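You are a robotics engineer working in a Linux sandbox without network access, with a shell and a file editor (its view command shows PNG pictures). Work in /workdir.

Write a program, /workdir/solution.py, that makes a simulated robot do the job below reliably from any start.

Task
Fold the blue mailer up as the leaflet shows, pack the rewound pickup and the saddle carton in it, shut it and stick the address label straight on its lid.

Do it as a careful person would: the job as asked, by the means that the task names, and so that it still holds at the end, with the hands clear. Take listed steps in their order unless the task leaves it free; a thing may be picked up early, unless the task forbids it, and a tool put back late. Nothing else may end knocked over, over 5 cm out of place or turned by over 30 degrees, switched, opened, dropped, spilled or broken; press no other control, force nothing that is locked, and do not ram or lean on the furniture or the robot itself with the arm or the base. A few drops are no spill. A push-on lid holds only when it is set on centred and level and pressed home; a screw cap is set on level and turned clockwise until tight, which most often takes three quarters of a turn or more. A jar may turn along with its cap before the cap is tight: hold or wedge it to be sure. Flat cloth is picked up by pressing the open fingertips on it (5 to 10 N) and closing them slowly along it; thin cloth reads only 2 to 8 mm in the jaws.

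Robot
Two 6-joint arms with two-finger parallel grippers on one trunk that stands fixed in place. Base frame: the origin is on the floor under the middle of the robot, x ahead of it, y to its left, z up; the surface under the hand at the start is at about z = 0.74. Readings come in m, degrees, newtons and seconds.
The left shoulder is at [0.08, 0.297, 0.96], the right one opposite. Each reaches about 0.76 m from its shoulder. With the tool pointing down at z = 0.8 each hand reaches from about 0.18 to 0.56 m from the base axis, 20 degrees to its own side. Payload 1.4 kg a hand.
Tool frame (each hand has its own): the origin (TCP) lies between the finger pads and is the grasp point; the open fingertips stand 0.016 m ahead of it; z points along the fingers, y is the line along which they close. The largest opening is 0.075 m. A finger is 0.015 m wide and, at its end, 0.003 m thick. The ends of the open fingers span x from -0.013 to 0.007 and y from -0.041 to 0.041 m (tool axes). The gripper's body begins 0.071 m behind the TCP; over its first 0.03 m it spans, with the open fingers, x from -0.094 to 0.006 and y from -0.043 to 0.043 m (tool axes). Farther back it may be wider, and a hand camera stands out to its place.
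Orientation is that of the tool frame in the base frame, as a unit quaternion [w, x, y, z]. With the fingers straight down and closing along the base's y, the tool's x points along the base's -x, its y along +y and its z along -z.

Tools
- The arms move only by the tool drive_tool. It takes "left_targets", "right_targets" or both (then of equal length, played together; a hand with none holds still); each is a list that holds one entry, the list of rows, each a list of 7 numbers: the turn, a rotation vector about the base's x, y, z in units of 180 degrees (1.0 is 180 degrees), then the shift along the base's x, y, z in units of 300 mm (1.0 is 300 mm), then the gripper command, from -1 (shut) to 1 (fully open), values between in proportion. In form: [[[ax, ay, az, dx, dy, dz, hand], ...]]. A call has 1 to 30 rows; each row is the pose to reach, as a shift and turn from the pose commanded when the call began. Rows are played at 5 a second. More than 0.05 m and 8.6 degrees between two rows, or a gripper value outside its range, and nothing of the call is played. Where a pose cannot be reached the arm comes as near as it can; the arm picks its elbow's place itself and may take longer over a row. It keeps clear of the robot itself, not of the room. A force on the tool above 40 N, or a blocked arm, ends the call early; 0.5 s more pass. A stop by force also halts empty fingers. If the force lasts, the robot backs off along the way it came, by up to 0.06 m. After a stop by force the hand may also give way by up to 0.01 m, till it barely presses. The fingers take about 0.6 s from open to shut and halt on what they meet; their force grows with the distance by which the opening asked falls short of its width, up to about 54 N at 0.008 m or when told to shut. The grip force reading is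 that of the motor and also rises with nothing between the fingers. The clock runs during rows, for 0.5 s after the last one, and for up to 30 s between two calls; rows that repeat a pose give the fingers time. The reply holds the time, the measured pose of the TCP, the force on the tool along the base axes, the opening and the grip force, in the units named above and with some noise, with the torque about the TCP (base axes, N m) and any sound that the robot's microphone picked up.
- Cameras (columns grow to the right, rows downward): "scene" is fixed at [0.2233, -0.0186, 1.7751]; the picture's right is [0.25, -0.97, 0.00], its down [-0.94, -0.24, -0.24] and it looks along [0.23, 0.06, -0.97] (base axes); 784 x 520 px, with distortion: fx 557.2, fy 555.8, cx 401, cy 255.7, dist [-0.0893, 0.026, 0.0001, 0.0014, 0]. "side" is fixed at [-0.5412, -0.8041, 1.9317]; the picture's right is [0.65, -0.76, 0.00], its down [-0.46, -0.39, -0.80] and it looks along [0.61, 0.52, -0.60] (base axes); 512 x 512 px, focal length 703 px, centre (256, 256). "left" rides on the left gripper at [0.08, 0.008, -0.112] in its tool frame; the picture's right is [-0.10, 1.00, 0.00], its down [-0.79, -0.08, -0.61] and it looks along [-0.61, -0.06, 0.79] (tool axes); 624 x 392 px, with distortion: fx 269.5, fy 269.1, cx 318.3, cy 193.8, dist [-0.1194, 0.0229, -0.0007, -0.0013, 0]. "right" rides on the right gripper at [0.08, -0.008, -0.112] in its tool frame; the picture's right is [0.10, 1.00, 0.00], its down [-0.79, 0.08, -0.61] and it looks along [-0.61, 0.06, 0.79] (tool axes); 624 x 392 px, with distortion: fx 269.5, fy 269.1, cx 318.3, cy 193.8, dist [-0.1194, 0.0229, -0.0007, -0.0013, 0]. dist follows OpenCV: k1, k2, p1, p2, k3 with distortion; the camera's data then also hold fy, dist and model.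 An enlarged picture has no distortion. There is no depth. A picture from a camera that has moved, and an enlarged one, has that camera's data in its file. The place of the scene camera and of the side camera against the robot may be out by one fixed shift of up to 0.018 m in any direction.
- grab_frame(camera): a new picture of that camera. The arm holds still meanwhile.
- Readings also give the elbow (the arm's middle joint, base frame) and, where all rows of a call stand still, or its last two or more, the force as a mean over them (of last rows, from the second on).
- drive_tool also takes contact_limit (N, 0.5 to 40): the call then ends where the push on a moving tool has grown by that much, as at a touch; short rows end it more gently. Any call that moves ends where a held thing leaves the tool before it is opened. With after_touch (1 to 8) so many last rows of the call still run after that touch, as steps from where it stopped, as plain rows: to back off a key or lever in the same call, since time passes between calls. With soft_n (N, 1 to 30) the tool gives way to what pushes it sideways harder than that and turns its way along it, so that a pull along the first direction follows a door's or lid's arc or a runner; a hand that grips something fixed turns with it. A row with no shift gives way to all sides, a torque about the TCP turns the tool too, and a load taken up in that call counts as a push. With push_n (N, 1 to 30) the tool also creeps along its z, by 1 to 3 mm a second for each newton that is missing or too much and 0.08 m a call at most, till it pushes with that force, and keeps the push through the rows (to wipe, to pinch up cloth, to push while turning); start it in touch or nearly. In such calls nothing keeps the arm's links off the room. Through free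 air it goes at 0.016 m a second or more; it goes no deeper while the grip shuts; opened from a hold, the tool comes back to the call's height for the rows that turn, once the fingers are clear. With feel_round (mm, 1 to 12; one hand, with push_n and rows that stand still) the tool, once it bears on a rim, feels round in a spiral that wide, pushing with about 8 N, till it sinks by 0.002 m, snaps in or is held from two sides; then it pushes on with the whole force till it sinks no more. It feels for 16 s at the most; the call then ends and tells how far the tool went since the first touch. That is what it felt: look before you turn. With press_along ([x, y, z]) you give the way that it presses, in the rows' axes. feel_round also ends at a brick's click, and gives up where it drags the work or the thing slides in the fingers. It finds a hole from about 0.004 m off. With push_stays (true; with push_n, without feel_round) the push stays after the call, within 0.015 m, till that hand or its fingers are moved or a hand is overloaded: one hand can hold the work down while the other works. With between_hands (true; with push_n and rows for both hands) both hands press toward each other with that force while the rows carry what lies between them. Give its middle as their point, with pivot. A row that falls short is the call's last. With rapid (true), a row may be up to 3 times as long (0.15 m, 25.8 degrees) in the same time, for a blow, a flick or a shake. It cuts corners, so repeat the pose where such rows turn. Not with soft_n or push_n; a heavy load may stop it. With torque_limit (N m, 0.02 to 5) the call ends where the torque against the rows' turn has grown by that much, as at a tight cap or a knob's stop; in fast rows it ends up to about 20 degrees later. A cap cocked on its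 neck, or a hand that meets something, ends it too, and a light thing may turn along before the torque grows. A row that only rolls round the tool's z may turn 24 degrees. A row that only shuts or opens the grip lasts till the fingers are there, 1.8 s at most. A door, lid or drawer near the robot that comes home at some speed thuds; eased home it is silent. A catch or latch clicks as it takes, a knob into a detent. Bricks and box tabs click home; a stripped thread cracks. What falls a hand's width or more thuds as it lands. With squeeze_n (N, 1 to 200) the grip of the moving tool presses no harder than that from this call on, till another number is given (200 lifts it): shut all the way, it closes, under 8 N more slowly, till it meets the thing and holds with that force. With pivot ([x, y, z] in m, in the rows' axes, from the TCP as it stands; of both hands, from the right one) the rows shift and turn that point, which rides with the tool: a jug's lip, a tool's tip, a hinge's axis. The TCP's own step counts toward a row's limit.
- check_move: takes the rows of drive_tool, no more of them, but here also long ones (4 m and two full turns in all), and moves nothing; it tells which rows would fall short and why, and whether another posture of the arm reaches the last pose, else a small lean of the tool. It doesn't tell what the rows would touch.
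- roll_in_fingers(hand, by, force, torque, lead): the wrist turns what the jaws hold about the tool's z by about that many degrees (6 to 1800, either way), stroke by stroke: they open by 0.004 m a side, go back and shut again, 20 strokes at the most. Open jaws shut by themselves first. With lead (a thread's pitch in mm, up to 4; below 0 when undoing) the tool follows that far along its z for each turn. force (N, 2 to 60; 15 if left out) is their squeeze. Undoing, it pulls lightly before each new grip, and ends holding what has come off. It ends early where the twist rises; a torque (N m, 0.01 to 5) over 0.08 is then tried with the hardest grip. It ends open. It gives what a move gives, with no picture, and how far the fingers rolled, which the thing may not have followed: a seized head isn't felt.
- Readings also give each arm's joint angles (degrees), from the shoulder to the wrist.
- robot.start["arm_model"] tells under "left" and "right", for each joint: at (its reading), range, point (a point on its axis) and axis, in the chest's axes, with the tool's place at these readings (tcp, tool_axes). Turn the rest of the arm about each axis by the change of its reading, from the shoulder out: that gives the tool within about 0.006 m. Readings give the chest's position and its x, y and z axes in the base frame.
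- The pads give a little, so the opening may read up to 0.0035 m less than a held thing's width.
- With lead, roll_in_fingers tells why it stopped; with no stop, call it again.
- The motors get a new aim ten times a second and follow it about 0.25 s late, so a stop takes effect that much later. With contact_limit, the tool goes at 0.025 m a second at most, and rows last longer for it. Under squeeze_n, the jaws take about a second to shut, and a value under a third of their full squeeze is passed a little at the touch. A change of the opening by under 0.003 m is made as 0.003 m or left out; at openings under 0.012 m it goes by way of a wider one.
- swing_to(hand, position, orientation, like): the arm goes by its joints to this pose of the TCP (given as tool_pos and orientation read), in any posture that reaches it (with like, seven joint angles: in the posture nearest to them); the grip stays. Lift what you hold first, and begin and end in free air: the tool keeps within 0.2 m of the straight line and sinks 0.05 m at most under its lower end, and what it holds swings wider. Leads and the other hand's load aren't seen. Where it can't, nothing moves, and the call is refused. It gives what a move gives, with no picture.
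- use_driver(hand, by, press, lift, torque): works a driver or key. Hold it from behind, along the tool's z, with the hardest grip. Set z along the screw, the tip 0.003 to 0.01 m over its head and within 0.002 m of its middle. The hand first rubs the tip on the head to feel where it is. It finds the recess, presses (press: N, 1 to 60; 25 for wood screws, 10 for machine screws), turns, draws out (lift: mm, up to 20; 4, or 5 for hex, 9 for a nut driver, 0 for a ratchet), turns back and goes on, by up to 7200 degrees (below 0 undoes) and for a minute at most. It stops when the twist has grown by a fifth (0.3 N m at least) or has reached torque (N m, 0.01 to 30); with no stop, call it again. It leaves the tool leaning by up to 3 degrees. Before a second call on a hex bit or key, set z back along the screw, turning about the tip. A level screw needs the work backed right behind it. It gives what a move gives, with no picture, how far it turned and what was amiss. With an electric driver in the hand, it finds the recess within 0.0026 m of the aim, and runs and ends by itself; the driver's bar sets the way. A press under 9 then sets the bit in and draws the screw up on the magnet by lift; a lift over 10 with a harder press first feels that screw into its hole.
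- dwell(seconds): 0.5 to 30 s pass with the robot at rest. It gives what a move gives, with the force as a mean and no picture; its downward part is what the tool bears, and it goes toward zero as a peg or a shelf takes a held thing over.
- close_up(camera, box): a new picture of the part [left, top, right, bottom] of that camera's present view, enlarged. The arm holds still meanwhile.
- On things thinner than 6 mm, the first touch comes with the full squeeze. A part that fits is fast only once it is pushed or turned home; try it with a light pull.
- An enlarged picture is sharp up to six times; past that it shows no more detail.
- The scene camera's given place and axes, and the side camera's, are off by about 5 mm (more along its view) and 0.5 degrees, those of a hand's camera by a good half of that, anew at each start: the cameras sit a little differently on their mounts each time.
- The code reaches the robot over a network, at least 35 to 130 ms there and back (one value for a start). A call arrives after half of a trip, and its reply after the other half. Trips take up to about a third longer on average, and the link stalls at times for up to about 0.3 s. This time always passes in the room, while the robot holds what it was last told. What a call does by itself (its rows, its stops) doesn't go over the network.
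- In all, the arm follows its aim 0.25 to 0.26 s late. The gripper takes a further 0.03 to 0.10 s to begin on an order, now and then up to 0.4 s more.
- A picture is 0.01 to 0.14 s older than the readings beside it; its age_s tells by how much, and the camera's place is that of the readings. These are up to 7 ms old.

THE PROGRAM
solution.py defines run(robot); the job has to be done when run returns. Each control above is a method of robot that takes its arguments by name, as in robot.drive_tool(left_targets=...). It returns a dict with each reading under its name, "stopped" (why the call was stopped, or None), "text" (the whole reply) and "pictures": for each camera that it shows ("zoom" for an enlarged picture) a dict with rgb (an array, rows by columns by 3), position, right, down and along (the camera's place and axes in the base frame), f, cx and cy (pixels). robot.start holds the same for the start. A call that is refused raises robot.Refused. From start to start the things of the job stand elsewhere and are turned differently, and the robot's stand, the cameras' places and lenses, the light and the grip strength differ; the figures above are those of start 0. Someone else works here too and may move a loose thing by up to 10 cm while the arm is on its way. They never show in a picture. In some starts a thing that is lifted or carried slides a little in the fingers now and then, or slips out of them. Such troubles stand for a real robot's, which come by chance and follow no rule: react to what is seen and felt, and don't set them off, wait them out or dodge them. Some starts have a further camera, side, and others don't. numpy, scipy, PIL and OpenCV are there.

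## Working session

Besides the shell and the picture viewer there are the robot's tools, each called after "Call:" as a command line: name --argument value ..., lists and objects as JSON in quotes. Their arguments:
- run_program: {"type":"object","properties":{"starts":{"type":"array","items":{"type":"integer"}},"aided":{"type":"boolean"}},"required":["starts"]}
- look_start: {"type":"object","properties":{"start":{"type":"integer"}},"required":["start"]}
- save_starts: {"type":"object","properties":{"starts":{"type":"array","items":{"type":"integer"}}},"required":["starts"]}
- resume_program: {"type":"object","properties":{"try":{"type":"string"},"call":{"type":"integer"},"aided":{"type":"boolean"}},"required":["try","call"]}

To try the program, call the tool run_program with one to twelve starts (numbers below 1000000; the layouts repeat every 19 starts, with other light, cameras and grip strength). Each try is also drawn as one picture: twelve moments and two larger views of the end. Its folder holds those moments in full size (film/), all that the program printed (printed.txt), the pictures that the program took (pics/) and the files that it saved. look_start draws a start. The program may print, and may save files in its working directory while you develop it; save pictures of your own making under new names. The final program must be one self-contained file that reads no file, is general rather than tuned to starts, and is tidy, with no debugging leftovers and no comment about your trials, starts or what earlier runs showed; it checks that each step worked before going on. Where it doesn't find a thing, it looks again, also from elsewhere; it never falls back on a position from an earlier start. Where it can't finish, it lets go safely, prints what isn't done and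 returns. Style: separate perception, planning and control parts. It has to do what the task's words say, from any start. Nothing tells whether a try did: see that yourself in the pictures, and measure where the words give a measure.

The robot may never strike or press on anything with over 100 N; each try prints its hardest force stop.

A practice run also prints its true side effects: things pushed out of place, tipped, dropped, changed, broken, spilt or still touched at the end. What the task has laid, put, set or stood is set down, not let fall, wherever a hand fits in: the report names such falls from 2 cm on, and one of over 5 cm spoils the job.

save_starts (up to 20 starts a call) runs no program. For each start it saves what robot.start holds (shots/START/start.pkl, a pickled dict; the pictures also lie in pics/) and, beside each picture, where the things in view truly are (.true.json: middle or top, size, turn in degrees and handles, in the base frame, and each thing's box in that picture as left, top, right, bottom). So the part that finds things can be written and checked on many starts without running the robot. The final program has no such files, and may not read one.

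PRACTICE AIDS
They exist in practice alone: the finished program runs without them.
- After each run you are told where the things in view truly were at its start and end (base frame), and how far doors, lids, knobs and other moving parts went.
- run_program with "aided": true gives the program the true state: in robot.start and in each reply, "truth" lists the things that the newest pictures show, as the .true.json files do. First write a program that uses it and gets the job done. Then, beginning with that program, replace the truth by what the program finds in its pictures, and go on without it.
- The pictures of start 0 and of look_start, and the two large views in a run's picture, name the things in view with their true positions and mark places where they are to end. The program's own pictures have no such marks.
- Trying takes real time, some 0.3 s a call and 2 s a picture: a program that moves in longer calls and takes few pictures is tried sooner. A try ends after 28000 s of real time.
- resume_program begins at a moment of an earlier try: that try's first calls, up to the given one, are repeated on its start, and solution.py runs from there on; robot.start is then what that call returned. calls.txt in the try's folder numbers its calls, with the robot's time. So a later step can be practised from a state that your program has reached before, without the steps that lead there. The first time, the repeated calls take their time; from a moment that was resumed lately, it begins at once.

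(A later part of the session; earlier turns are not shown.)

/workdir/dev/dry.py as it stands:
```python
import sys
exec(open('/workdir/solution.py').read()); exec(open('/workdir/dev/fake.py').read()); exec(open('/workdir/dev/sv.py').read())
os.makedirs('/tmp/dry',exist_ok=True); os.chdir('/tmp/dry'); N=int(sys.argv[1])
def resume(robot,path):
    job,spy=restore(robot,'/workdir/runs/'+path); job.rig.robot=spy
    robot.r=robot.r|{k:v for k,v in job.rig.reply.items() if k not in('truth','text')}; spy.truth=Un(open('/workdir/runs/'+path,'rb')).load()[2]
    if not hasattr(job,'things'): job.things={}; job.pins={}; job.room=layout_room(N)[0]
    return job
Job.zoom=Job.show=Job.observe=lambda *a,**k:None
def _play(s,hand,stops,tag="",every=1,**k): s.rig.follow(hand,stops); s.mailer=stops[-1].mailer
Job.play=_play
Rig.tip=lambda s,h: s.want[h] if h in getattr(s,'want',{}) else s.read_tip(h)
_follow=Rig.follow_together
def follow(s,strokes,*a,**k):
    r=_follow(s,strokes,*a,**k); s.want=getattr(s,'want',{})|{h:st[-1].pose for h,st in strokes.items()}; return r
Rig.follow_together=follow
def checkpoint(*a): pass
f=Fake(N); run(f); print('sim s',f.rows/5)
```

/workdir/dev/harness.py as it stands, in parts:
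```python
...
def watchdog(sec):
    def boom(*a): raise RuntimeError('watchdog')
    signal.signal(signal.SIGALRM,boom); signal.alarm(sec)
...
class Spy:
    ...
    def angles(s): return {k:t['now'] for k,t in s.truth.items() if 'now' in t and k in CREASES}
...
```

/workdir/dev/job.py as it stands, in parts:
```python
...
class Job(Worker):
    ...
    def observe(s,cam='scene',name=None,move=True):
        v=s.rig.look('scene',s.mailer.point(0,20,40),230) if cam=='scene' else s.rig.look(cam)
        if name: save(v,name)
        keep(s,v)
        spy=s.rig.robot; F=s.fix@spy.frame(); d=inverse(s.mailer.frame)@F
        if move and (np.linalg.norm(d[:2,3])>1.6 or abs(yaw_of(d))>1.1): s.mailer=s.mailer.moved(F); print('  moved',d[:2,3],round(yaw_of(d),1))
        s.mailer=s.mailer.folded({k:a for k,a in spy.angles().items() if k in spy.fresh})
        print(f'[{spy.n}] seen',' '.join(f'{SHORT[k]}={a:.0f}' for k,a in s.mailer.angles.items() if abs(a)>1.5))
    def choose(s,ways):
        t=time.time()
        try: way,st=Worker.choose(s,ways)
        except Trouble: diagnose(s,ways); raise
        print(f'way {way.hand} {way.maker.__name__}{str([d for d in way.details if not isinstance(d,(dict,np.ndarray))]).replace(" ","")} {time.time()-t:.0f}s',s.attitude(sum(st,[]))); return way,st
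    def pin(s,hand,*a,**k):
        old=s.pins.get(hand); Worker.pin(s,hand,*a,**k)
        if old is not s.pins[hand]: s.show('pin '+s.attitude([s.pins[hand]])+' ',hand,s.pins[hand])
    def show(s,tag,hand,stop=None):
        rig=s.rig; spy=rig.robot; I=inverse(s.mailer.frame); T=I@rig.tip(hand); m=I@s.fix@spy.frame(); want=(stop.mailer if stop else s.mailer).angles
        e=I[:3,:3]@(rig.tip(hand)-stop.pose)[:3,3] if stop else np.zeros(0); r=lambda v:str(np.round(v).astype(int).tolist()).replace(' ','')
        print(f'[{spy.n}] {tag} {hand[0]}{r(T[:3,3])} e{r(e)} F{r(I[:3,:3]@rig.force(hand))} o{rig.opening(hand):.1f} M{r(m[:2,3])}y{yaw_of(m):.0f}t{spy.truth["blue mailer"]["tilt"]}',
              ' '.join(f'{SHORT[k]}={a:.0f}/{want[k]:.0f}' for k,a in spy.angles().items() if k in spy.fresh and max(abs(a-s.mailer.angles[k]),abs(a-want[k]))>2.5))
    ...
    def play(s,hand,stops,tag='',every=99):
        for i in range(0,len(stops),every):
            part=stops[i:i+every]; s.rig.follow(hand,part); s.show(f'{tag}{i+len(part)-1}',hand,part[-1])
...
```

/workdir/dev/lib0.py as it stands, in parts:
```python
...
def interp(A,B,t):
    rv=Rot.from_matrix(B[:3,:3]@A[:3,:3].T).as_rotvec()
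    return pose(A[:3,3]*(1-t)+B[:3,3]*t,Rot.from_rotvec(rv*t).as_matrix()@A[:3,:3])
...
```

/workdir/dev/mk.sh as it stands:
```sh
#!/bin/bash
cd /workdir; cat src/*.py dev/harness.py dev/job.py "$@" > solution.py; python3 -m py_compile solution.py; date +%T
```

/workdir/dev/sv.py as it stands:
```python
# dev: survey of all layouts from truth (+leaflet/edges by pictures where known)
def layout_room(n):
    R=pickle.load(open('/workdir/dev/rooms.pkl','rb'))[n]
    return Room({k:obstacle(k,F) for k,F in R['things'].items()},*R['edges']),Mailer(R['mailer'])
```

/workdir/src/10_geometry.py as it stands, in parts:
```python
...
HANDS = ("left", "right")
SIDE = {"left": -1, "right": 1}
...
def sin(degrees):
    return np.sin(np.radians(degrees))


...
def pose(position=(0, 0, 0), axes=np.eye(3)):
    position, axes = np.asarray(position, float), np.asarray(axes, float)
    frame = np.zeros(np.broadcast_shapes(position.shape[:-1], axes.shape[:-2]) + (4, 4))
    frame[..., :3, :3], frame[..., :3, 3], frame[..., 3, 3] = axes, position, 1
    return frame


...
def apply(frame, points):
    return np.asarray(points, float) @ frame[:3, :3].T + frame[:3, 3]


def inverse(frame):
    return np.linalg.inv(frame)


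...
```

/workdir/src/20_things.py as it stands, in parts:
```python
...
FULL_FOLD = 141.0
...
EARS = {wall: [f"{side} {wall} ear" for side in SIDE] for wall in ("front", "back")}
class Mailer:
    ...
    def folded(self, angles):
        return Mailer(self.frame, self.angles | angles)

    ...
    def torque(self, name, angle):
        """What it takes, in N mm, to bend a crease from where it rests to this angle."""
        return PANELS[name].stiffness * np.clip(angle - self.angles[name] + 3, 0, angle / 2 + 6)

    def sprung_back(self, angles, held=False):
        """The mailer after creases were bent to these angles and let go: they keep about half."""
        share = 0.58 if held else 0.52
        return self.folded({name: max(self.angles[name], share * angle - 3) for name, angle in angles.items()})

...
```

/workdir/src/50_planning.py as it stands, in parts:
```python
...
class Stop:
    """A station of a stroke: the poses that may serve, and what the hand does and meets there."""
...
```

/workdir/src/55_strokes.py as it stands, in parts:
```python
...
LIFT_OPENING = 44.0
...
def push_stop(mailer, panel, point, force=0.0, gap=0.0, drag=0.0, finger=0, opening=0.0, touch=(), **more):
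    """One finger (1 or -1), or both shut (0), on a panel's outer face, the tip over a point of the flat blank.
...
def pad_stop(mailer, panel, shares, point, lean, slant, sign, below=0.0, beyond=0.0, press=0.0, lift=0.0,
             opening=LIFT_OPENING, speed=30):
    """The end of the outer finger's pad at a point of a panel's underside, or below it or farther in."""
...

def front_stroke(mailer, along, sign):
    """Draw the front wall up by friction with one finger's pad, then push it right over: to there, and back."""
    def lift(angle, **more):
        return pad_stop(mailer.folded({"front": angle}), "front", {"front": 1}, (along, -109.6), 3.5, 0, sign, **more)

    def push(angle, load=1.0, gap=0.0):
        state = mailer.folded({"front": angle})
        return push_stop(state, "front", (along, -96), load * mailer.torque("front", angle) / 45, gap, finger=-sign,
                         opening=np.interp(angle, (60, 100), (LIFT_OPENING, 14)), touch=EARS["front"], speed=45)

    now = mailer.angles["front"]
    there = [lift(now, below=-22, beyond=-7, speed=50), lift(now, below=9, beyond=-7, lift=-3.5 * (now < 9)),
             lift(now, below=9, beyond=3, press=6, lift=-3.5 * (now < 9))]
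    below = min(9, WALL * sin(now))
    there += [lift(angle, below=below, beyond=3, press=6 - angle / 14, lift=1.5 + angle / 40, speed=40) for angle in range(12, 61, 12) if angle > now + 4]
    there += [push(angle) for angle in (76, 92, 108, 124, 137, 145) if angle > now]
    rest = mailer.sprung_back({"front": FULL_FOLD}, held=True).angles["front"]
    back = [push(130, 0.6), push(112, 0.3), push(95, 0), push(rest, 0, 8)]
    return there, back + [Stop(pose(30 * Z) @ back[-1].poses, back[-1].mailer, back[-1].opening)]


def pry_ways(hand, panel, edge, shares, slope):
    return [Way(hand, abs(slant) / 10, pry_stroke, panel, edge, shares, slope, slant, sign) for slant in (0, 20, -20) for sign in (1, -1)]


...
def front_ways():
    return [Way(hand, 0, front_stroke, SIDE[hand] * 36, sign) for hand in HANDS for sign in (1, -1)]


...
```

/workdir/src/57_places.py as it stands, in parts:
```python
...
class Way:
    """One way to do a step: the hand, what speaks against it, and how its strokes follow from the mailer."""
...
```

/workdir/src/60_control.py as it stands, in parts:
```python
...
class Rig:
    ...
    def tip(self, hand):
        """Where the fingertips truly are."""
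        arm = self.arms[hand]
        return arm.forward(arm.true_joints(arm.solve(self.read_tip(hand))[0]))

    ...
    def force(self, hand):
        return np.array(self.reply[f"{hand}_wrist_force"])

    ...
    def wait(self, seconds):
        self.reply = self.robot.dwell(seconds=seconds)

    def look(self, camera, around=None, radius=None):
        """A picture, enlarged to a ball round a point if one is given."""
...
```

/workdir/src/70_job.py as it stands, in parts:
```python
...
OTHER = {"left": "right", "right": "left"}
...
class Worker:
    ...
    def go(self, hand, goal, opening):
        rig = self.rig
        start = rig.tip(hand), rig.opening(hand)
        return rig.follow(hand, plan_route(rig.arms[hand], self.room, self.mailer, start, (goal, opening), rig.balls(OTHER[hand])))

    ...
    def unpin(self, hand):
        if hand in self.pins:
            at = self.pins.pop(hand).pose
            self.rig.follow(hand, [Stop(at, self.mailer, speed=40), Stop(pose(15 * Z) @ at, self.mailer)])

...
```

View /tmp/m.png

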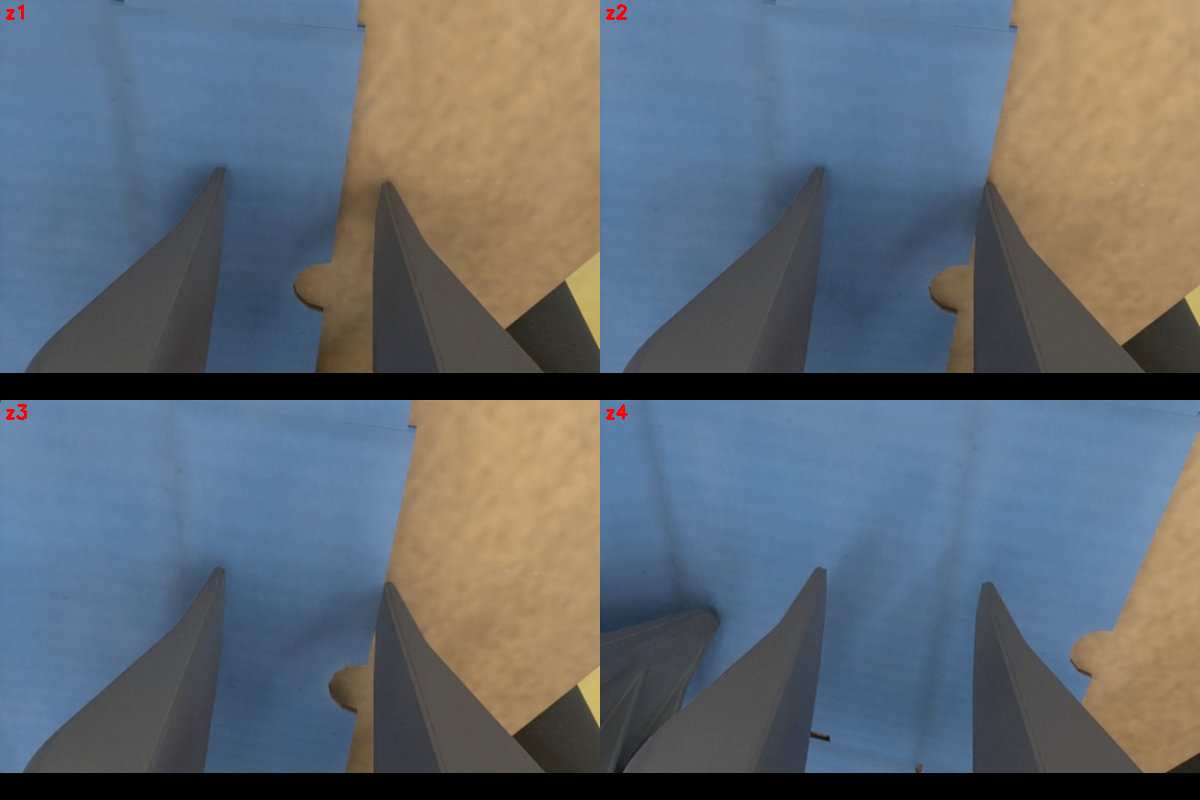

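```bash
cd /workdir && python3 - <<'E'
p='src/55_strokes.py'; s=open(p).read()
a=s.index("def front_stroke"); b=s.index("def pry_ways")
s=s[:a]+'''def front_stroke(mailer, along, slant, sign):
    """Draw the front wall up by friction with one finger's pad, then push it right over: to there, and back.

    The hand slants as the edge comes up, which brings a corner of the fingertip under the card."""
    def lift(angle, lean=3.5, slanted=0.0, **more):
        return pad_stop(mailer.folded({"front": angle}), "front", {"front": 1}, (along, -109.6), lean, slanted * slant, sign, **more)

    def push(angle, load=1.0, gap=0.0):
        state = mailer.folded({"front": angle})
        return push_stop(state, "front", (along, -96), load * mailer.torque("front", angle) / 45, gap, finger=-sign,
                         opening=np.interp(angle, (60, 100), (LIFT_OPENING, 14)), touch=EARS["front"], speed=45)

    now = mailer.angles["front"]
    there = [lift(now, below=-22, beyond=-7, speed=50), lift(now, below=9, beyond=-7, lift=-3.5),
             lift(now, below=9, beyond=3, press=6, lift=-3.5), lift(now + 3, 3.5, 1, beyond=3, press=6, lift=-1)]
    there += [lift(angle, lean, 1, below=below, beyond=beyond, press=press, lift=1.5 + angle / 40)
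              for angle, lean, below, beyond, press in ((10, 8, 0, 3, 5.5), (18, 16, 2, 5, 4), (30, 20, 5, 7, 2), (45, 20, 7, 7, 1), (60, 16, 9, 6, 0))]
    there += [push(angle) for angle in (76, 92, 108, 124, 137, 145)]
    rest = mailer.sprung_back({"front": FULL_FOLD}, held=True).angles["front"]
    back = [push(130, 0.6), push(112, 0.3), push(95, 0), push(rest, 0, 8)]
    return there, back + [Stop(pose(30 * Z) @ back[-1].poses, back[-1].mailer, back[-1].opening)]


'''+s[b:]
s=s.replace("Way(hand, 0, front_stroke, SIDE[hand] * 36, sign) for hand in HANDS for sign in (1, -1)]","Way(hand, 0, front_stroke, SIDE[hand] * 36, slant, sign) for hand in HANDS for slant in (25, -25) for sign in (1, -1)]")
open(p,'w').write(s)
E
cat > dev/e22.py <<'E'
def run(robot):
    watchdog(1500)
    s=j=resume(robot,'028_start6/ck_b1.pkl'); rig=j.rig; spy=rig.robot
    way,(there,back)=s.choose(front_ways()); h=way.hand; k=SIDE[h]; s.unpin(h)
    s.pin(OTHER[h],[(-k*x,y,abs(x-10)/40+abs(y-15)/40) for x in (10,35,50,65) for y in (15,35)],there+back)
    s.go(h,there[0].pose,there[0].opening); s.observe(h); s.rig.follow(h,there[1:3])
    for i in range(3,len(there)):
        s.play(h,there[i:i+1],f'f{i}_')
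    s.observe('scene','front_over',False)
    s.rig.wait(15); s.play(h,back,'out',3); s.observe('scene','front_done'); checkpoint(j,j.rig,'f1')
E
dev/mk.sh dev/e22.py; python3 dev/dry.py 6
```

```text
22:34:30
way right front_stroke[36,-25,1] 1s 4@-90c180 25@-173c178 26@-163c176 32@-144c171 29@-149c173 12@-90c180
sim s 39.2
```

Call:
resume_program --try "028_start6" --call 55 --aided true

```text
start 6: the program ran to its end; ended at 169 s after 22 calls; force stops 0; side effects: ret box is still touched; picture: runs/034_start6/film.png
truly, at the start (base frame, m): blue mailer middle [0.386, -0.112, 0.741], turned -69.0 degrees; rewound pickup middle [0.363, 0.195, 0.748], turned -5.0 degrees; blue mailer inside top [0.39, -0.11, 0.743], turned -69.0 degrees; saddle carton middle [0.483, 0.137, 0.748], turned -30.0 degrees; address label middle [0.448, -0.36, 0.815], turned -127.0 degrees; blue mailer left inner wall middle [0.323, 0.053, 0.741], turned to -0.0 degrees (shut 90.0, open 0.0); blue mailer right front ear middle [0.349, -0.236, 0.741], turned to -0.0 degrees (shut 90.0, open 0.0); blue mailer left wall top middle [0.334, 0.023, 0.741], turned to -0.0 degrees (shut 90.0, open 0.0); blue mailer left outer wall middle [0.346, -0.007, 0.741], turned to -0.0 degrees (shut 90.0, open 0.0); blue mailer front wall middle [0.311, -0.141, 0.741], turned to 0.0 degrees (shut 90.0, open 0.0); blue mailer right outer wall middle [0.426, -0.217, 0.741], turned to -0.0 degrees (shut 90.0, open 0.0); blue mailer right wall top middle [0.438, -0.247, 0.741], turned to -0.0 degrees (shut 90.0, open 0.0); blue mailer left back ear middle [0.423, 0.012, 0.741], turned to 0.0 degrees (shut 90.0, open 0.0); blue mailer left front ear middle [0.276, -0.045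, 0.741], turned to -0.0 degrees (shut 90.0, open 0.0); blue mailer right inner wall middle [0.449, -0.277, 0.741], turned to -0.0 degrees (shut 90.0, open 0.0); blue mailer right back ear middle [0.497, -0.179, 0.741], turned to 0.0 degrees (shut 90.0, open 0.0)
truly, at the end (base frame, m): blue mailer middle [0.392, -0.119, 0.741], turned -65.0 degrees; rewound pickup middle [0.363, 0.195, 0.748], turned -5.0 degrees; blue mailer inside top [0.396, -0.117, 0.743], turned -65.0 degrees; saddle carton middle [0.483, 0.137, 0.748], turned -30.0 degrees; address label middle [0.448, -0.36, 0.815], turned -127.0 degrees; blue mailer back wall middle [0.458, -0.088, 0.761], turned to 42.3 degrees (shut 90.0, open 0.0); blue mailer left back ear middle [0.41, 0.001, 0.765], turned to 17.4 degrees (shut 90.0, open 0.0); blue mailer front wall middle [0.32, -0.153, 0.742], turned to 0.5 degrees (shut 90.0, open 0.0); blue mailer left outer wall middle [0.344, -0.017, 0.742], turned to 0.1 degrees (shut 90.0, open 0.0); blue mailer lid middle [0.511, -0.063, 0.814], turned to 0.0 degrees (shut 90.0, open 0.0); blue mailer right front ear middle [0.364, -0.245, 0.742], turned to 1.1 degrees (shut 90.0, open 0.0); blue mailer right back ear middle [0.501, -0.181, 0.76], turned to 0.0 degrees (shut 90.0, open 0.0); blue mailer left lid wing middle [0.471, 0.021, 0.814], turned to 0.0 degrees (shut 90.0, open 0.0); blue mailer left wall top middle [0.33, 0.012, 0.742], turned to -0.0 degrees (shut 90.0, open 0.0); blue mailer right outer wall middle [0.44, -0.221, 0.742], turned to 0.5 degrees (shut 90.0, open 0.0); blue mailer left front ear middle [0.277, -0.06, 0.742], turned to 1.0 degrees (shut 90.0, open 0.0)
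truly, parts that move: blue mailer left inner wall turns from 90 (shut) to 0 (open) degrees: -0 at the start, -0 to -0 on the way, -0 at the end; blue mailer right front ear turns from 90 (shut) to 0 (open) degrees: -0 at the start, -0 to 1.1 on the way, 1.1 at the end; blue mailer left wall top turns from 90 (shut) to 0 (open) degrees: -0 at the start, -0 to -0 on the way, -0 at the end; blue mailer left outer wall turns from 90 (shut) to 0 (open) degrees: -0 at the start, -0 to 0.1 on the way, 0.1 at the end; blue mailer front wall turns from 90 (shut) to 0 (open) degrees: 0 at the start, 0 to 5.8 on the way, 0.5 at the end; blue mailer right outer wall turns from 90 (shut) to 0 (open) degrees: -0 at the start, -0 to 0.5 on the way, 0.5 at the end; blue mailer right wall top turns from 90 (shut) to 0 (open) degrees: -0 at the start, -0 to 0.2 on the way, 0.2 at the end; blue mailer left back ear turns from 90 (shut) to 0 (open) degrees: 0 at the start, 0 to 17.4 on the way, 17.4 at the end
way right front_stroke[36,-25,1] 1s 4@-90c180 25@-173c178 26@-163c176 32@-144c171 29@-149c173 12@-90c180
[57] pin 24@150c-155  l[-17,37,-2] e[-7,2,-7] F[-1,-1,21] o0.0 M[0,0]y-0t0 
[59] seen back=42 lbe=17
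[61] f3_0 r[39,-84,5] e[3,0,0] F[2,-6,-1] o45.2 M[0,0]y-0t0 front=1/4
[62] f4_0 r[39,-84,13] e[3,0,0] F[2,-3,-2] o45.2 M[0,0]y-0t0 front=6/10
[63] f5_0 r[33,-43,38] e[-3,39,17] F[0,1,-1] o44.8 M[0,0]y-0t0 front=0/18
[64] f6_0 r[34,-49,41] e[-2,27,13] F[1,2,1] o44.8 M[0,0]y-0t0 front=0/30
[65] f7_0 r[34,-45,48] e[-2,23,11] F[1,0,-1] o44.8 M[0,0]y-0t0 front=0/45
[66] f8_0 r[35,-31,57] e[-1,27,14] F[0,-1,1] o44.8 M[0,0]y-0t0 front=0/60
[67] f9_0 r[36,-19,66] e[1,29,16] F[-1,2,1] o31.6 M[0,0]y-0t0 front=0/76
[68] f10_0 r[38,-12,67] e[2,29,18] F[0,-3,0] o19.6 M[0,0]y-0t0 front=0/92
[69] f11_0 r[40,-1,57] e[4,30,12] F[-2,-1,0] o13.6 M[0,0]y-0t0 front=0/108
[70] f12_0 r[40,6,49] e[4,26,9] F[0,-2,0] o13.6 M[0,0]y-0t0 front=0/124
[71] f13_0 r[41,5,37] e[5,18,3] F[0,-3,0] o13.6 M[0,0]y-0t0 front=0/137
[72] f14_0 r[41,3,28] e[5,12,-1] F[-1,-1,1] o13.6 M[0,0]y-0t0 front=0/145
[73] seen back=42 lbe=17
[75] out2 r[36,-38,48] e[0,2,0] F[0,2,-2] o16.6 M[0,0]y-0t0 front=0/95
[76] out4 r[36,-56,74] e[0,-2,-3] F[0,-1,-1] o29.8 M[0,0]y-0t0 front=0/79
[77] seen back=42 lbe=17
CHECKPOINT f1 call 77
```

```bash
cd /workdir && grep -l "front" dev/e*.py | xargs ls -la --time-style=+%H:%M | awk '{print $6,$7}'; for d in runs/0{08,09,10,11,12,13,14,15,16,18,19,20,21,22}_*; do echo "$d $(stat -c %y $d/printed.txt | cut -c12-16) $(grep -c front $d/printed.txt)"; done; cat dev/e14.py dev/e15.py
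```

```text
21:29 dev/e18.py
22:13 dev/e20.py
22:34 dev/e22.py
20:12 dev/e8.py
runs/008_start12 20:06 0
runs/009_start12 20:11 0
runs/010_start12 20:14 13
runs/011_start10 20:16 0
runs/012_start10 20:17 0
runs/013_start10 20:19 0
runs/014_start10 20:22 0
runs/015_start10 20:31 0
runs/016_start10 20:38 0
runs/018_start10 20:50 0
runs/019_start10 20:52 0
runs/020_start10 20:53 0
runs/021_start10 20:56 2
runs/022_start10 21:05 0
def run(robot):
    watchdog(600)
    (rig,M),spy=restore(robot,'/workdir/runs/011_start10/ck_a.pkl'); rig.robot=spy; rig.reply=robot.start
    L=[]
    def log(h):
        a=rig.arms[h]; L.append((h,a.solve(rig.command[h])[0],rig.motor(h),a.solve(rig.read_tip(h))[0],rig.force(h),np.array(rig.reply[h+'_wrist_torque']),a))
    for lean,cam in (([.25,0,1],[0,-1,0]),([.7,0.2,1],[.6,-1,0]),([0,-.4,1],[1,-.3,0])):
        pin=lambda d: tool(M,np.add([30,0,0],d),lean,cam)
        rig.drive({'right':[pin((0,0,20))]}); log('right')
        for d in ((0,0,-8),(0,0,-30),(14,0,-30),(-14,0,-30),(0,14,-30),(0,-14,-30),(0,0,-15),(0,0,15)):
            rig.drive({'right':[pin(d)]},hold=4); log('right')
    Pk(open('L.pkl','wb')).dump(L)
def run(robot):
    watchdog(900)
    j=resume(robot,'017_start10/ck_cal.pkl'); rig=j.rig; spy=rig.robot
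    j.sync(); h='left'; s=SIDE[h]; ear=f'{h} back ear'
    pin=pin_stops(j.mailer,[(-s*x,y,abs(x-10)/30+abs(y)/30) for x in (10,35,50) for y in (-15,0)],18)
    st=j.best(h,[((al,sg),abs(al)/10,(pry_stroke(j.mailer,ear,(s*127.5,76),{ear:1},30,al,sg),)) for al in (0,20,-20) for sg in (1,-1)])[0]
    j.prepare(h,st,pin); j.sync(h); rig.follow(h,st[1:3]); j.zoom(h,'a'); j.play(h,st[3:-1],'pry',4); j.zoom(h,'b'); j.play(h,st[-1:]); j.sync(h)
    st,peak=j.best(h,[((top,sl,al,sg),(80-top)/5+abs(sl-42)/10,raise_stroke(j.mailer,'back',h,top,sl,al,sg)) for top in (65,80) for sl in (42,50) for al in (15,22,30) for sg in (1,-1)])
    j.prepare(h,st,pin); j.sync(h); rig.follow(h,st[1:3]); j.zoom(h,'c'); j.play(h,st[3:10],'scoop'); j.zoom(h,'d'); j.play(h,st[10:peak],'turn',2); j.sync(h,'e',move=False); rig.wait(10); j.play(h,st[peak:],'out',3); j.sync(h,'f')
    checkpoint(j,j.rig,'raised')
    pin=pin_stops(j.mailer,[(-s*x,y,abs(x-95)/20+abs(y+10)/30) for x in (100,115,135,155,175) for y in (-35,-10)],22)
    st,peak=wall_stroke(j.mailer,'back',h,141)
    j.prepare(h,st,pin); j.sync(h,'g'); j.play(h,st[1:peak],'wall'); j.sync(h,'h',move=False); j.rig.wait(15); j.play(h,st[peak:],'out',2); j.sync('scene','i')
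    checkpoint(j,j.rig,'back')
```

```bash
cd /workdir && cat dev/e8.py dev/e13.py; cut -c1-200 runs/010_start12/printed.txt | tail -32;  cut -c1-200 runs/021_start10/printed.txt | tail -30
```

```text
def run(robot):
    watchdog(500)
    (rig,M),spy=restore(robot,'/workdir/runs/009_start12/ck_a.pkl'); rig.robot=spy; rig.reply=robot.start
    pin=lambda z: tool(M,[45,20,z],[0.4,0.25,1],[0,-1,0])
    rig.drive({'right':pin(-20)},speed=25); rep(rig,M,'pin'); rig.look('left')
    for lean,pre in ((15,8),(15,20),(30,8),(30,20),(6,22)):
        lf=lambda y,z: tool(M,[-45,y,z],[-0.0,-np.tan(np.radians(lean)),1],[-1,0,0])
        rig.drive({'left':[lf(-118,12)]},speed=60)
        rig.drive({'left':[lf(-118,0)]},speed=25); rep(rig,M,f'L{lean} {pre}')
        rig.drive({'left':lf(-112+pre,0)},speed=25); rep(rig,M,'pre')
        ar=lambda a: lf(-51.5-(60.5-pre)*cos(a),0+(60.5-pre)*sin(a)+pre*0.7*sin(a))
        for a in (4,8,16,25):
            rig.drive({'left':[ar(a)]},speed=15); rep(rig,M,f'arc{a}')
        save(rig.look('left'),f'h{lean}_{pre}')
        if spy.angles().get('front',0)>8: break
        rig.drive({'left':[lf(-125,25)]},speed=60)
    def face(a,r=48,o=3): return lf(-51.5-r*cos(a)-o*sin(a),1.3+r*sin(a)-o*cos(a))
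    lean=10
    cur=25
    for top in (60,90,120,150):
        rig.drive({'left':[face(a) for a in np.arange(cur,top+1,5)]},speed=40); save(rig.look('left'),f'hp{top}'); rep(rig,M,f'push{top}')
        cur=top-45
        rig.drive({'left':[face(a) for a in np.arange(top,cur-1,-5)]},speed=40); rep(rig,M,f'back{cur}')
    rig.drive({'left':[face(a) for a in np.arange(cur,30,-5)]},speed=40); rep(rig,M,'away')
    for s in (5,30):
        rig.reply=rig.robot.dwell(seconds=s); rep(rig,M,'wait')
def run(robot):
    watchdog(600)
    (rig,M),spy=restore(robot,'/workdir/runs/014_start10/ck_f.pkl'); rig.robot=spy; rig.reply=robot.start
    M=M@pose((9.5,2.9,0))
    def lf(x,z,lean,y=0): return tool(M,[x,y,z],[-np.tan(np.radians(lean)),0,1],[0,-1,0])
    def rp(t):
        p=(inverse(M)@rig.tip('left'))[:3,3]; a=spy.angles()
        print(f'[{spy.n}] {t:10s}',p,'F',inverse(M)[:3,:3]@rig.force('left'),[round(a['left '+k],1) for k in ('outer','top','inner')],apply(inverse(M),spy.frame()[:3,3])[:2])
    pin=lambda x,z,l=0.25: tool(M,[x,0,z],[l,0.0,1],[0,-1,0])
    rig.drive({'right':[pin(60,20),pin(70,20,.7),pin(70,-12,.7)]})
    rig.look('scene')
    rig.drive({'left':[lf(-170,40,40),lf(-170,150,10),lf(-55,150,0),lf(-55,112,0)]},speed=80); rp('in')
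    def face(a,r=112): return lf(-83.3-r*cos(a),4+r*sin(a),0)
    for top in (85,75,60,45,30,15,-3):
        rig.drive({'left':[face(top)]},speed=60,hold=3); rp(f'push{top}')
        if top in (45,):
            rig.drive({'left':[face(a) for a in (60,80,100)]},speed=60,hold=3); rp(f'back')
            rig.drive({'left':[face(a) for a in (80,60,45)]},speed=60)
    rig.drive({'left':[face(a) for a in (20,40,60,80,100)]},speed=60,hold=3); rp(f'back')
    rig.drive({'left':[face(a) for a in (80,60,40,20,-3)]},speed=60,hold=3); rig.reply=rig.robot.dwell(seconds=20); rp(f'again')
    rig.drive({'left':[face(a) for a in (20,40,60,80,100)]},speed=60,hold=3); rp(f'back')
    rig.reply=rig.robot.dwell(seconds=20); rp(f'wait')
[66] arc8      l[ -47 -116  20]e[0. 0. 0.]F[ 0.2 2.7 -0.3] r[42 20 2]e[-2.8 0.5 22.4]F[ 4.4 -0.4 11.4] M[-7 -6  1]y2t0 
  !![67] None ["left hand out of reach, approached as far as the arm can: row 2 (row 2: the arm would meet the robot's body; short by 0.003 m and 3.0 degrees)"]
[67] arc16     l[ -47 -116  20]e[0. 0. 0.]F[-0.2 2.4 -0.6] r[42 20 2]e[-2.8 0.5 22.4]F[ 4.  0. 12.5] M[-8 -6  1]y2t0 
  !![68] None ["left hand out of reach, approached as far as the arm can: row 6 (row 6: the arm would meet the robot's body; short by 0.003 m and 3.0 degrees)"]
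[68] arc25     l[ -47 -109  21]e[0. 0. 0.]F[-1.1 2.9 -0.1] r[42 20 2]e[-2.9 0.5 22.4]F[ 3.8 1.1 11. ] M[-8 -6  1]y2t0 
  !![70] None ["left hand out of reach, approached as far as the arm can: row 1 (row 1: the arm would meet the robot's body; short by 0.008 m and 5.0 degrees)"]
  !![71] None ["left hand out of reach, approached as far as the arm can: row 1 (row 1: the arm would meet the robot's body; short by 0.008 m and 5.0 degrees)"]
  !![72] None ["left hand out of reach, approached as far as the arm can: row 1 (row 1: the arm would meet the robot's body; short by 0.005 m and 2.0 degrees)"]
[72] L30 20    l[ -47 -109  21]e[0. 0. 0.]F[-0.1 2.3 0.9] r[42 20 2]e[-3.  0.5 22.4]F[ 4.5 -0.3 11.3] M[-8 -6  1]y2t0 
[73] pre       l[-43 -96  4]e[ 1.5 -4.5 3.8]F[-0.5 -1.  4.6] r[42 21 2]e[-3.  0.6 22.4]F[ 3.7 0. 11.7] M[-8 -6  1]y2t0 
[74] arc4      l[-44 -96  4]e[ 1.2 -4.4 0.2]F[ 0.2 -0.3 1.1] r[42 20 2]e[-3.1 0.5 22.5]F[ 4.8 0.4 12.5] M[-8 -6  1]y2t0 
[75] arc8      l[-44 -96  5]e[ 0.6 -4.9 -2.7]F[ 0.3 1.1 -0.6] r[42 20 2]e[-3.1 0.5 22.5]F[ 5.  0.4 12. ] M[-8 -6  1]y2t0 
[76] arc16     l[-45 -97 13]e[-0.6 -6.4 -2.5]F[-0.1 0.3 -0.8] r[42 20 2]e[-3.1 0.5 22.5]F[ 4.7 1. 11.1] M[-8 -6  1]y2t0 
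[77] arc25     l[-45 -95 20]e[-0.1 -6.5 -3.5]F[ 0.7 -0.1 -0.9] r[42 20 2]e[-3.2 0.5 22.5]F[ 4.2 0.2 11.4] M[-8 -6  1]y2t0 
  !![79] None ["left hand out of reach, approached as far as the arm can: row 2 (row 2: the arm would meet the robot's body; short by 0.009 m and 0.0 degrees)"]
[81] L6 22     l[ -43 -123  3]e[ 2. -5.3 2.9]F[-0.2 -0.9 0.9] r[42 20 2]e[-3.3 0.5 22.5]F[ 5.8 -0.4 11. ] M[-9 -5  1]y2t0 
[82] pre       l[ -43 -108  2]e[ 2.2 -18.3  1.9]F[-0.2 -5.2 3.2] r[42 20 2]e[-3.4 0.5 22.5]F[ 3.5 -0.1 11.1] M[-9 -5  1]y2t0 
[83] arc4      l[ -44 -108  2]e[ 1.2 -17.9 -2. ]F[ 0.6 -2.7 1.4] r[41 21 2]e[-3.6 0.7 22.5]F[ 5.2 -0.1 10.4] M[-9 -5  1]y2t0 
[84] arc8      l[ -45 -107  3]e[ -0. -17.4 -4.8]F[ 0.5 -1. -0.9] r[41 21 2]e[-3.9 0.6 22.3]F[ 3.7 0.2 11. ] M[-10  -5   1]y1t0 
[85] arc16     l[-43 -98 12]e[ 2.3 -10.1 -2.7]F[-0.2 -0.2 -0.4] r[41 21 2]e[-3.9 0.6 22.3]F[ 4.7 1.4 11.3] M[-10  -5   1]y1t0 front=1
[86] arc25     l[-42 -96 20]e[ 2.9 -10.  -3.1]F[ 0.2 0.2 -1.2] r[41 21 2]e[-3.9 0.6 22.3]F[ 5.  0.1 11.3] M[-10  -5   1]y1t0 front=1
[90] push60    l[-42 -86 40]e[ 2.4 -7.6 -1.7]F[-0.7 -1.3 -1. ] r[41 20 2]e[-4.1 0.5 22.3]F[ 3.4 0.3 11. ] M[-10  -5   1]y1t0 front=1
[91] back15    l[ -42 -103  14]e[ 2.9 -4.4 3. ]F[-0.3 2.1 0.8] r[41 20 2]e[-4.1 0.5 22.3]F[ 4.  0.7 10.4] M[-10  -5   1]y1t0 front=1
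[93] push90    l[-43 -60 51]e[ 1.4 -6.2 1.3]F[-0.1 -2.1 0. ] r[41 20 2]e[-4.2 0.5 22.3]F[ 3.3 0.4 11.3] M[-10  -5   1]y1t0 front=1
[94] back45    l[-44 -93 33]e[ 0.9 -5.2 -0.2]F[ 0.6 1.7 -0.1] r[41 20 2]e[-4.2 0.5 22.3]F[ 3.9 -0.4 11. ] M[-10  -5   1]y1t0 front=1
[96] push120   l[-42 -36 46]e[ 2.5 -6.2 1.6]F[-0.4 -1.6 0.2] r[41 20 2]e[-4.3 0.5 22.3]F[ 3.6 0.5 11.4] M[-10  -5   1]y1t0 front=1
[97] back75    l[-45 -72 46]e[-0. -5.1 -0.5]F[ 0.9 2.4 -1.2] r[41 20 2]e[-4.3 0.5 22.3]F[ 3.5 0.5 11.8] M[-10  -5   1]y1t0 front=1
[99] push150   l[-44 -18 30]e[ 1. -7.2 2.5]F[-0.7 -1.8 -0.1] r[41 20 2]e[-4.4 0.5 22.3]F[ 3.9 -0.3 11.1] M[-10  -5   1]y1t0 front=1
[100] back105   l[-45 -46 47]e[-0.6 -4.5 -1.3]F[ 0.7 2.4 -0.1] r[41 20 2]e[-4.4 0.5 22.3]F[ 4.3 1. 11.2] M[-10  -5   1]y1t0 front=1
[101] away      l[-43 -97 28]e[ 1.8 -4.6 1.7]F[0.5 1.6 0.1] r[41 20 2]e[-4.5 0.4 22.1]F[ 4.  1.4 11.6] M[-10  -5   1]y1t0 front=1
[102] wait      l[-43 -97 28]e[ 1.8 -4.9 1.6]F[ 0.5 1. -0.2] r[40 20 2]e[-4.6 0.4 22.1]F[ 4.2 0. 10.6] M[-10  -5   1]y1t0 front=1
[103] wait      l[-43 -98 28]e[ 1.6 -5.5 1.4]F[-0.6 1.2 -0.1] r[40 20 2]e[-5.2 0.3 22.3]F[ 3.1 0.7 11.3] M[-11  -5   1]y1t0 front=1
left back 0 -25 4
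plan 0.1s cost 1.2 4@180c-90 . . . 13@-107c-89 25@-99c-88 . . . . 4@180c-90 | pin 0.1 [20.   0.   3.7] 12@-0c-112
[34] pin   r[22 0 1] e[2.4 -0.2 -2.9] F[0.5 0.7 17.3] M[0 0]y0t0 
[38] lift1  l[-101  75  11] e[0.7 -1.4 -2.6] F[1.6 1.8 -3.9] M[0 0]y0t0 lbe=7
[39] lift3  l[-100  75  16] e[-2.3 -1.5 -8.1] F[-4.6 0.2 -1.1] M[0 0]y0t0 lbe=14
[40] lift5  l[-96 74 24] e[-6.5 -1.6 -9.6] F[-5. -0.1 -0.4] M[0 0]y0t0 lbe=26
[41] lift6  l[-99 76 59] e[1. -0.4 0.7] F[-3.3 -4.8 -0.2] M[0 0]y0t0 lbe=10
left front -0.8 10 4
plan 0.1s cost 1.4 20@101c-91 . . 21@111c-93 28@114c-96 34@116c-99 36@123c-102 40@129c-105 44@134c-108 49@139c-111 45@151c-103 | pin 0.1 [20.   0.   3.7] 12@-0c-112
[46] lift1  l[-101 -73  20] e[1.1 3.3 -0.1] F[-5. -1.4 0.7] M[0 0]y0t0 lfe=12
[47] lift3  l[-103 -73  25] e[-3.4 3.1 -9.6] F[-0.3 1.8 -1.6] M[0 0]y0t0 lfe=14
[48] lift5  l[-105 -74  33] e[-9.5  2.5 -15.7] F[-2.8 1.9 -1.3] M[0 0]y0t0 lfe=20
[49] lift6  l[-106 -76  70] e[-0.8 -0.1 -2.7] F[1.9 2.3 -1.4] M[0 0]y0t0 lfe=3
right back -0.8 -25 4
plan 0.9s cost 1.2 4@-0c-90 . . 8@-0c-90 17@-47c-93 29@-59c-97 33@-52c-100 37@-45c-102 42@-40c-105 47@-36c-107 41@0c-90 | pin 0.0 [-20.   -0.    2.6] 0@-180c-68
[54] pin   l[-24  0 -1] e[-4.3 -0.1 -3.5] F[0.8 0.4 16.9] M[0 0]y0t0 
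[58] lift1  r[103 74 15] e[0.4 -1.7 -2.5] F[4.1 2.8 -0.8] M[0 0]y0t0 rbe=9
[59] lift3  r[102 74 29] e[2.1 -1.8 -3.6] F[2. -1.4 1.4] M[0 0]y0t0 rbe=22
[60] lift5  r[101 74 41] e[5.4 -1.6 -5.8] F[3.3 -1.7 3.1] M[0 0]y0t0 rbe=33
[61] lift6  r[104 77 72] e[-1.7 0.6 1.5] F[0.1 -2.4 0.2] M[0 0]y0t0 rbe=11
right front 0 0 4
plan 0.0s cost 0.9 20@79c-89 . . . . . . . . . . | pin 0.1 [-20.   -0.    3.2] 12@180c-90
[65] pin   l[-24 -3 -1] e[-4. -2.6 -4.5] F[-1.2 -1.4 16.7] M[0 0]y0t0 
[69] lift1  r[102 -71 11] e[0.6 5.1 -4.3] F[4.  0.9 -1.5] M[0 0]y0t0 rfe=8
[70] lift3  r[100 -71 21] e[2.4 5.1 -5.4] F[4.7 0.6 -1.5] M[0 0]y0t0 rfe=21
[71] lift5  r[94 -71 31] e[4.5 4.9 -5.2] F[3.5 0.5 0.6] M[0 0]y0t0 rfe=36
[72] lift6  r[99 -77 59] e[-1.2 -0.7 -0.8] F[0.1 -3.4 0.4] M[0 0]y0t0 rfe=12
```

```bash
cd /workdir && cat > dev/e22.py <<'E'
def run(robot):
    watchdog(1500)
    s=j=resume(robot,'028_start6/ck_b1.pkl'); rig=j.rig; spy=rig.robot
    way,(there,back)=s.choose(front_ways()); h=way.hand; k=SIDE[h]; s.unpin(h)
    s.pin(OTHER[h],[(-k*x,y,abs(x-10)/40+abs(y-15)/40) for x in (10,35,50,65) for y in (15,35)],there+back,28)
    s.go(h,there[0].pose,there[0].opening); s.observe(h)
    for press,lean,sign in ((4,1,-1),(6,-3,-1),(10,1,-1),(10,5,-1),(14,1,-1),(10,-3,-1)):
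        m=s.mailer
        def lift(angle,**more): return pad_stop(m.folded({'front':angle}),'front',{'front':1},(36,-109.6),lean,0,sign,opening=30,**more)
        up=lift(0,below=-14,beyond=-7,speed=50); s.go(h,up.pose,30)
        rig.follow(h,[lift(0,below=9,beyond=-7,lift=-3.5),lift(0,below=9,beyond=2+.46*press,press=press,lift=-3.5)],hold=3); s.show(f'P{press} L{lean}',h)
        for a in (3,6,9,12):
            st=lift(a,beyond=2+.46*press,press=press,lift=1.0); rig.follow(h,[st]); s.show(f'  {a}',h,st)
            if (inverse(m.frame)@rig.tip(h))[1,3]>-78: break
        else:
            rig.wait(3); s.show('  wait',h,st)
        rig.follow(h,[lift(14,beyond=-10)]); s.observe(h)
        if s.mailer.angles['front']>2.5: break
E
dev/mk.sh dev/e22.py; python3 dev/dry.py 6
```

```text
22:35:57
way right front_stroke[36,-25,1] 1s 4@-90c180 25@-173c178 26@-163c176 32@-144c171 29@-149c173 12@-90c180
sim s 96.8
```

Call:
resume_program --try "028_start6" --call 55 --aided true

```text
start 6: the program ran to its end; ended at 211 s after 36 calls; force stops 0; side effects: ret box is still touched; picture: runs/035_start6/film.png
truly, at the start (base frame, m): blue mailer middle [0.386, -0.112, 0.741], turned -69.0 degrees; rewound pickup middle [0.363, 0.195, 0.748], turned -5.0 degrees; blue mailer inside top [0.39, -0.11, 0.743], turned -69.0 degrees; saddle carton middle [0.483, 0.137, 0.748], turned -30.0 degrees; address label middle [0.448, -0.36, 0.815], turned -127.0 degrees; blue mailer left inner wall middle [0.323, 0.053, 0.741], turned to -0.0 degrees (shut 90.0, open 0.0); blue mailer right front ear middle [0.349, -0.236, 0.741], turned to -0.0 degrees (shut 90.0, open 0.0); blue mailer left wall top middle [0.334, 0.023, 0.741], turned to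 -0.0 degrees (shut 90.0, open 0.0); blue mailer left outer wall middle [0.346, -0.007, 0.741], turned to -0.0 degrees (shut 90.0, open 0.0); blue mailer front wall middle [0.311, -0.141, 0.741], turned to 0.0 degrees (shut 90.0, open 0.0); blue mailer right outer wall middle [0.426, -0.217, 0.741], turned to -0.0 degrees (shut 90.0, open 0.0); blue mailer right wall top middle [0.438, -0.247, 0.741], turned to -0.0 degrees (shut 90.0, open 0.0); blue mailer left back ear middle [0.423, 0.012, 0.741], turned to 0.0 degrees (shut 90.0, open 0.0); blue mailer left front ear middle [0.276, -0.045, 0.741], turned to -0.0 degrees (shut 90.0, open 0.0); blue mailer right inner wall middle [0.449, -0.277, 0.741], turned to -0.0 degrees (shut 90.0, open 0.0); blue mailer right back ear middle [0.497, -0.179, 0.741], turned to 0.0 degrees (shut 90.0, open 0.0)
truly, at the end (base frame, m): blue mailer middle [0.393, -0.119, 0.741], turned -65.0 degrees; rewound pickup middle [0.363, 0.195, 0.748], turned -5.0 degrees; blue mailer inside top [0.396, -0.117, 0.743], turned -65.0 degrees; saddle carton middle [0.483, 0.137, 0.748], turned -30.0 degrees; address label middle [0.448, -0.36, 0.815], turned -127.0 degrees; blue mailer back wall middle [0.459, -0.087, 0.761], turned to 42.0 degrees (shut 90.0, open 0.0); blue mailer front wall middle [0.32, -0.153, 0.742], turned to -0.0 degrees (shut 90.0, open 0.0); blue mailer right front ear middle [0.365, -0.245, 0.742], turned to 1.1 degrees (shut 90.0, open 0.0); blue mailer left back ear middle [0.41, 0.002, 0.765], turned to 17.3 degrees (shut 90.0, open 0.0); blue mailer left outer wall middle [0.344, -0.017, 0.742], turned to 0.1 degrees (shut 90.0, open 0.0); blue mailer lid middle [0.512, -0.062, 0.814], turned to -0.0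 degrees (shut 90.0, open 0.0); blue mailer right back ear middle [0.502, -0.181, 0.76], turned to 0.0 degrees (shut 90.0, open 0.0); blue mailer left lid wing middle [0.472, 0.022, 0.814], turned to 0.0 degrees (shut 90.0, open 0.0); blue mailer right outer wall middle [0.441, -0.221, 0.742], turned to 0.4 degrees (shut 90.0, open 0.0); blue mailer left wall top middle [0.331, 0.012, 0.742], turned to -0.0 degrees (shut 90.0, open 0.0); blue mailer left front ear middle [0.277, -0.06, 0.742], turned to 0.9 degrees (shut 90.0, open 0.0)
truly, parts that move: blue mailer left inner wall turns from 90 (shut) to 0 (open) degrees: -0 at the start, -0 to -0 on the way, -0 at the end; blue mailer right front ear turns from 90 (shut) to 0 (open) degrees: -0 at the start, -0 to 1.1 on the way, 1.1 at the end; blue mailer left wall top turns from 90 (shut) to 0 (open) degrees: -0 at the start, -0 to -0 on the way, -0 at the end; blue mailer left outer wall turns from 90 (shut) to 0 (open) degrees: -0 at the start, -0 to 0.1 on the way, 0.1 at the end; blue mailer front wall turns from 90 (shut) to 0 (open) degrees: 0 at the start, 0 to 1.3 on the way, -0 at the end; blue mailer right outer wall turns from 90 (shut) to 0 (open) degrees: -0 at the start, -0 to 0.5 on the way, 0.4 at the end; blue mailer right wall top turns from 90 (shut) to 0 (open) degrees: -0 at the start, -0 to 0.2 on the way, 0.2 at the end; blue mailer left back ear turns from 90 (shut) to 0 (open) degrees: 0 at the start, 0 to 17.4 on the way, 17.3 at the end
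way right front_stroke[36,-25,1] 1s 4@-90c180 25@-173c178 26@-163c176 32@-144c171 29@-149c173 12@-90c180
[57] pin 24@150c-155  l[-20,36,-4] e[-10,1,-10] F[-1,0,26] o0.0 M[0,0]y-0t0 
[59] seen back=42 lbe=17
[61] P4 L1 r[32,-64,7] e[] F[1,-3,2] o29.6 M[0,0]y-0t0 
[62]   3 r[32,-55,12] e[-4,36,9] F[0,-2,-1] o29.6 M[0,0]y-0t0 front=-0/3
[64] seen back=42 lbe=17
[66] P6 L-3 r[30,-42,6] e[] F[0,-1,1] o29.6 M[0,0]y-0t0 
[67]   3 r[32,-37,12] e[-4,53,10] F[-1,1,-1] o29.6 M[0,0]y-0t0 front=-0/3
[69] seen back=42 lbe=17
[71] P10 L1 r[26,-5,24] e[] F[-1,-1,0] o29.6 M[0,0]y-0t0 
[72]   3 r[28,1,31] e[-8,89,28] F[-1,1,-1] o29.6 M[0,0]y-0t0 front=-0/3
[74] seen back=42 lbe=17
[76] P10 L5 r[35,-90,3] e[] F[-1,-13,4] o30.6 M[0,0]y-0t0 
[77]   3 r[34,-90,4] e[-2,-1,0] F[0,-10,-1] o30.4 M[0,0]y-0t0 front=0/3
  !![78] stopped in row 2 (right hand): the arm was blocked (hand on something outside); the commanded pose is now the measured one ['stops so far: 1', 'stopped in row 2 (right hand): the arm was blocked (hand on something outside); the commanded pose is now the measured one']
[78]   6 r[34,-100,3] e[-2,-12,-4] F[0,0,0] o29.6 M[0,0]y-0t0 front=-0/6
  !![79] None ['stops so far: 1']
[79]   9 r[27,9,44] e[-9,96,35] F[0,-1,-3] o29.6 M[0,0]y-0t0 front=-0/9
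  !![80] None ['stops so far: 1']
[81] seen back=42 lbe=17
  !![82] None ['stops so far: 1']
  !![83] None ['right hand out of reach, approached as far as the arm can: row 27 (row 27: the arm would meet the other arm; short by 0.006 m and 1.0 degrees)', 'stops so far: 1']
[83] P14 L1 r[25,20,37] e[] F[0,-5,2] o29.6 M[0,1]y-0t0 
  !![84] None ['right hand out of reach, approached as far as the arm can: row 1 (row 1: the arm would meet the other arm; short by 0.005 m and 1.0 degrees)', 'stops so far: 1']
[84]   3 r[25,19,37] e[-11,106,35] F[1,-5,2] o29.6 M[0,1]y-0t0 front=-0/3
  !![85] None ['stops so far: 1']
[86] seen back=42 lbe=17
  !![87] None ['stops so far: 1']
  !![88] None ['right hand out of reach, approached as far as the arm can: row 22 (row 22: the arm would meet the other arm; short by 0.004 m and 1.0 degrees)', 'stops so far: 1']
[88] P10 L-3 r[26,1,20] e[] F[0,1,-1] o29.6 M[0,1]y-0t0 
  !![89] None ['right hand out of reach, approached as far as the arm can: row 1 (row 1: the arm would meet the other arm; short by 0.004 m and 0.0 degrees)', 'stops so far: 1']
[89]   3 r[25,1,20] e[-11,89,18] F[-1,0,1] o29.6 M[0,1]y-0t0 front=-0/3
  !![90] None ['stops so far: 1']
[91] seen back=42 lbe=17
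```

```bash
cd /workdir && cat > dev/e22.py <<'E'
def run(robot):
    watchdog(1500)
    s=j=resume(robot,'028_start6/ck_b1.pkl'); rig=j.rig; spy=rig.robot
    way,(there,back)=s.choose(front_ways()); h=way.hand; k=SIDE[h]; s.unpin(h)
    s.pin(OTHER[h],[(-k*x,y,abs(x-50)/40+abs(y-15)/40) for x in (35,50,65) for y in (15,35)],there+back,22)
    s.go(h,there[0].pose,there[0].opening); s.observe(h)
    for press,lean,sign in ((6,5,-1),(7.5,9,-1),(4,5,-1),(7.5,3,-1)):
        m=s.mailer; I=inverse(m.frame)
        def lift(angle,**more): return pad_stop(m.folded({'front':angle}),'front',{'front':1},(36,-109.6),lean,0,sign,opening=70,**more)
        def show(tag):
            T=I@rig.tip(h); p=apply(T,(0,sign*35,0)); a=spy.angles()['front']
            print(f'[{spy.n}] {tag} tip{p} lean {np.degrees(np.arcsin(-sign*T[2,1])):.1f} edge z {58*sin(a):.1f} a {a:.1f} F{I[:3,:3]@rig.force(h)}'); return p
        up=lift(0,below=-14,beyond=-7,speed=50); s.go(h,up.pose,70)
        rig.follow(h,[lift(0,below=9,beyond=-7,lift=-3.5),lift(0,below=9,beyond=2+.46*press,press=press,lift=-3.5)],hold=3); show(f'P{press} L{lean}')
        for a in (2,5,8,11,14):
            st=lift(a,beyond=2+.46*press,press=press,lift=1.0); rig.follow(h,[st])
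            if show(f'  {a}')[1]>-98: break
        else:
            rig.wait(3); rig.look(h); show('  wait')
        rig.follow(h,[lift(14,beyond=-10)]); s.observe(h)
        if s.mailer.angles['front']>2.5: break
E
dev/mk.sh dev/e22.py
```

```text
22:37:36
```

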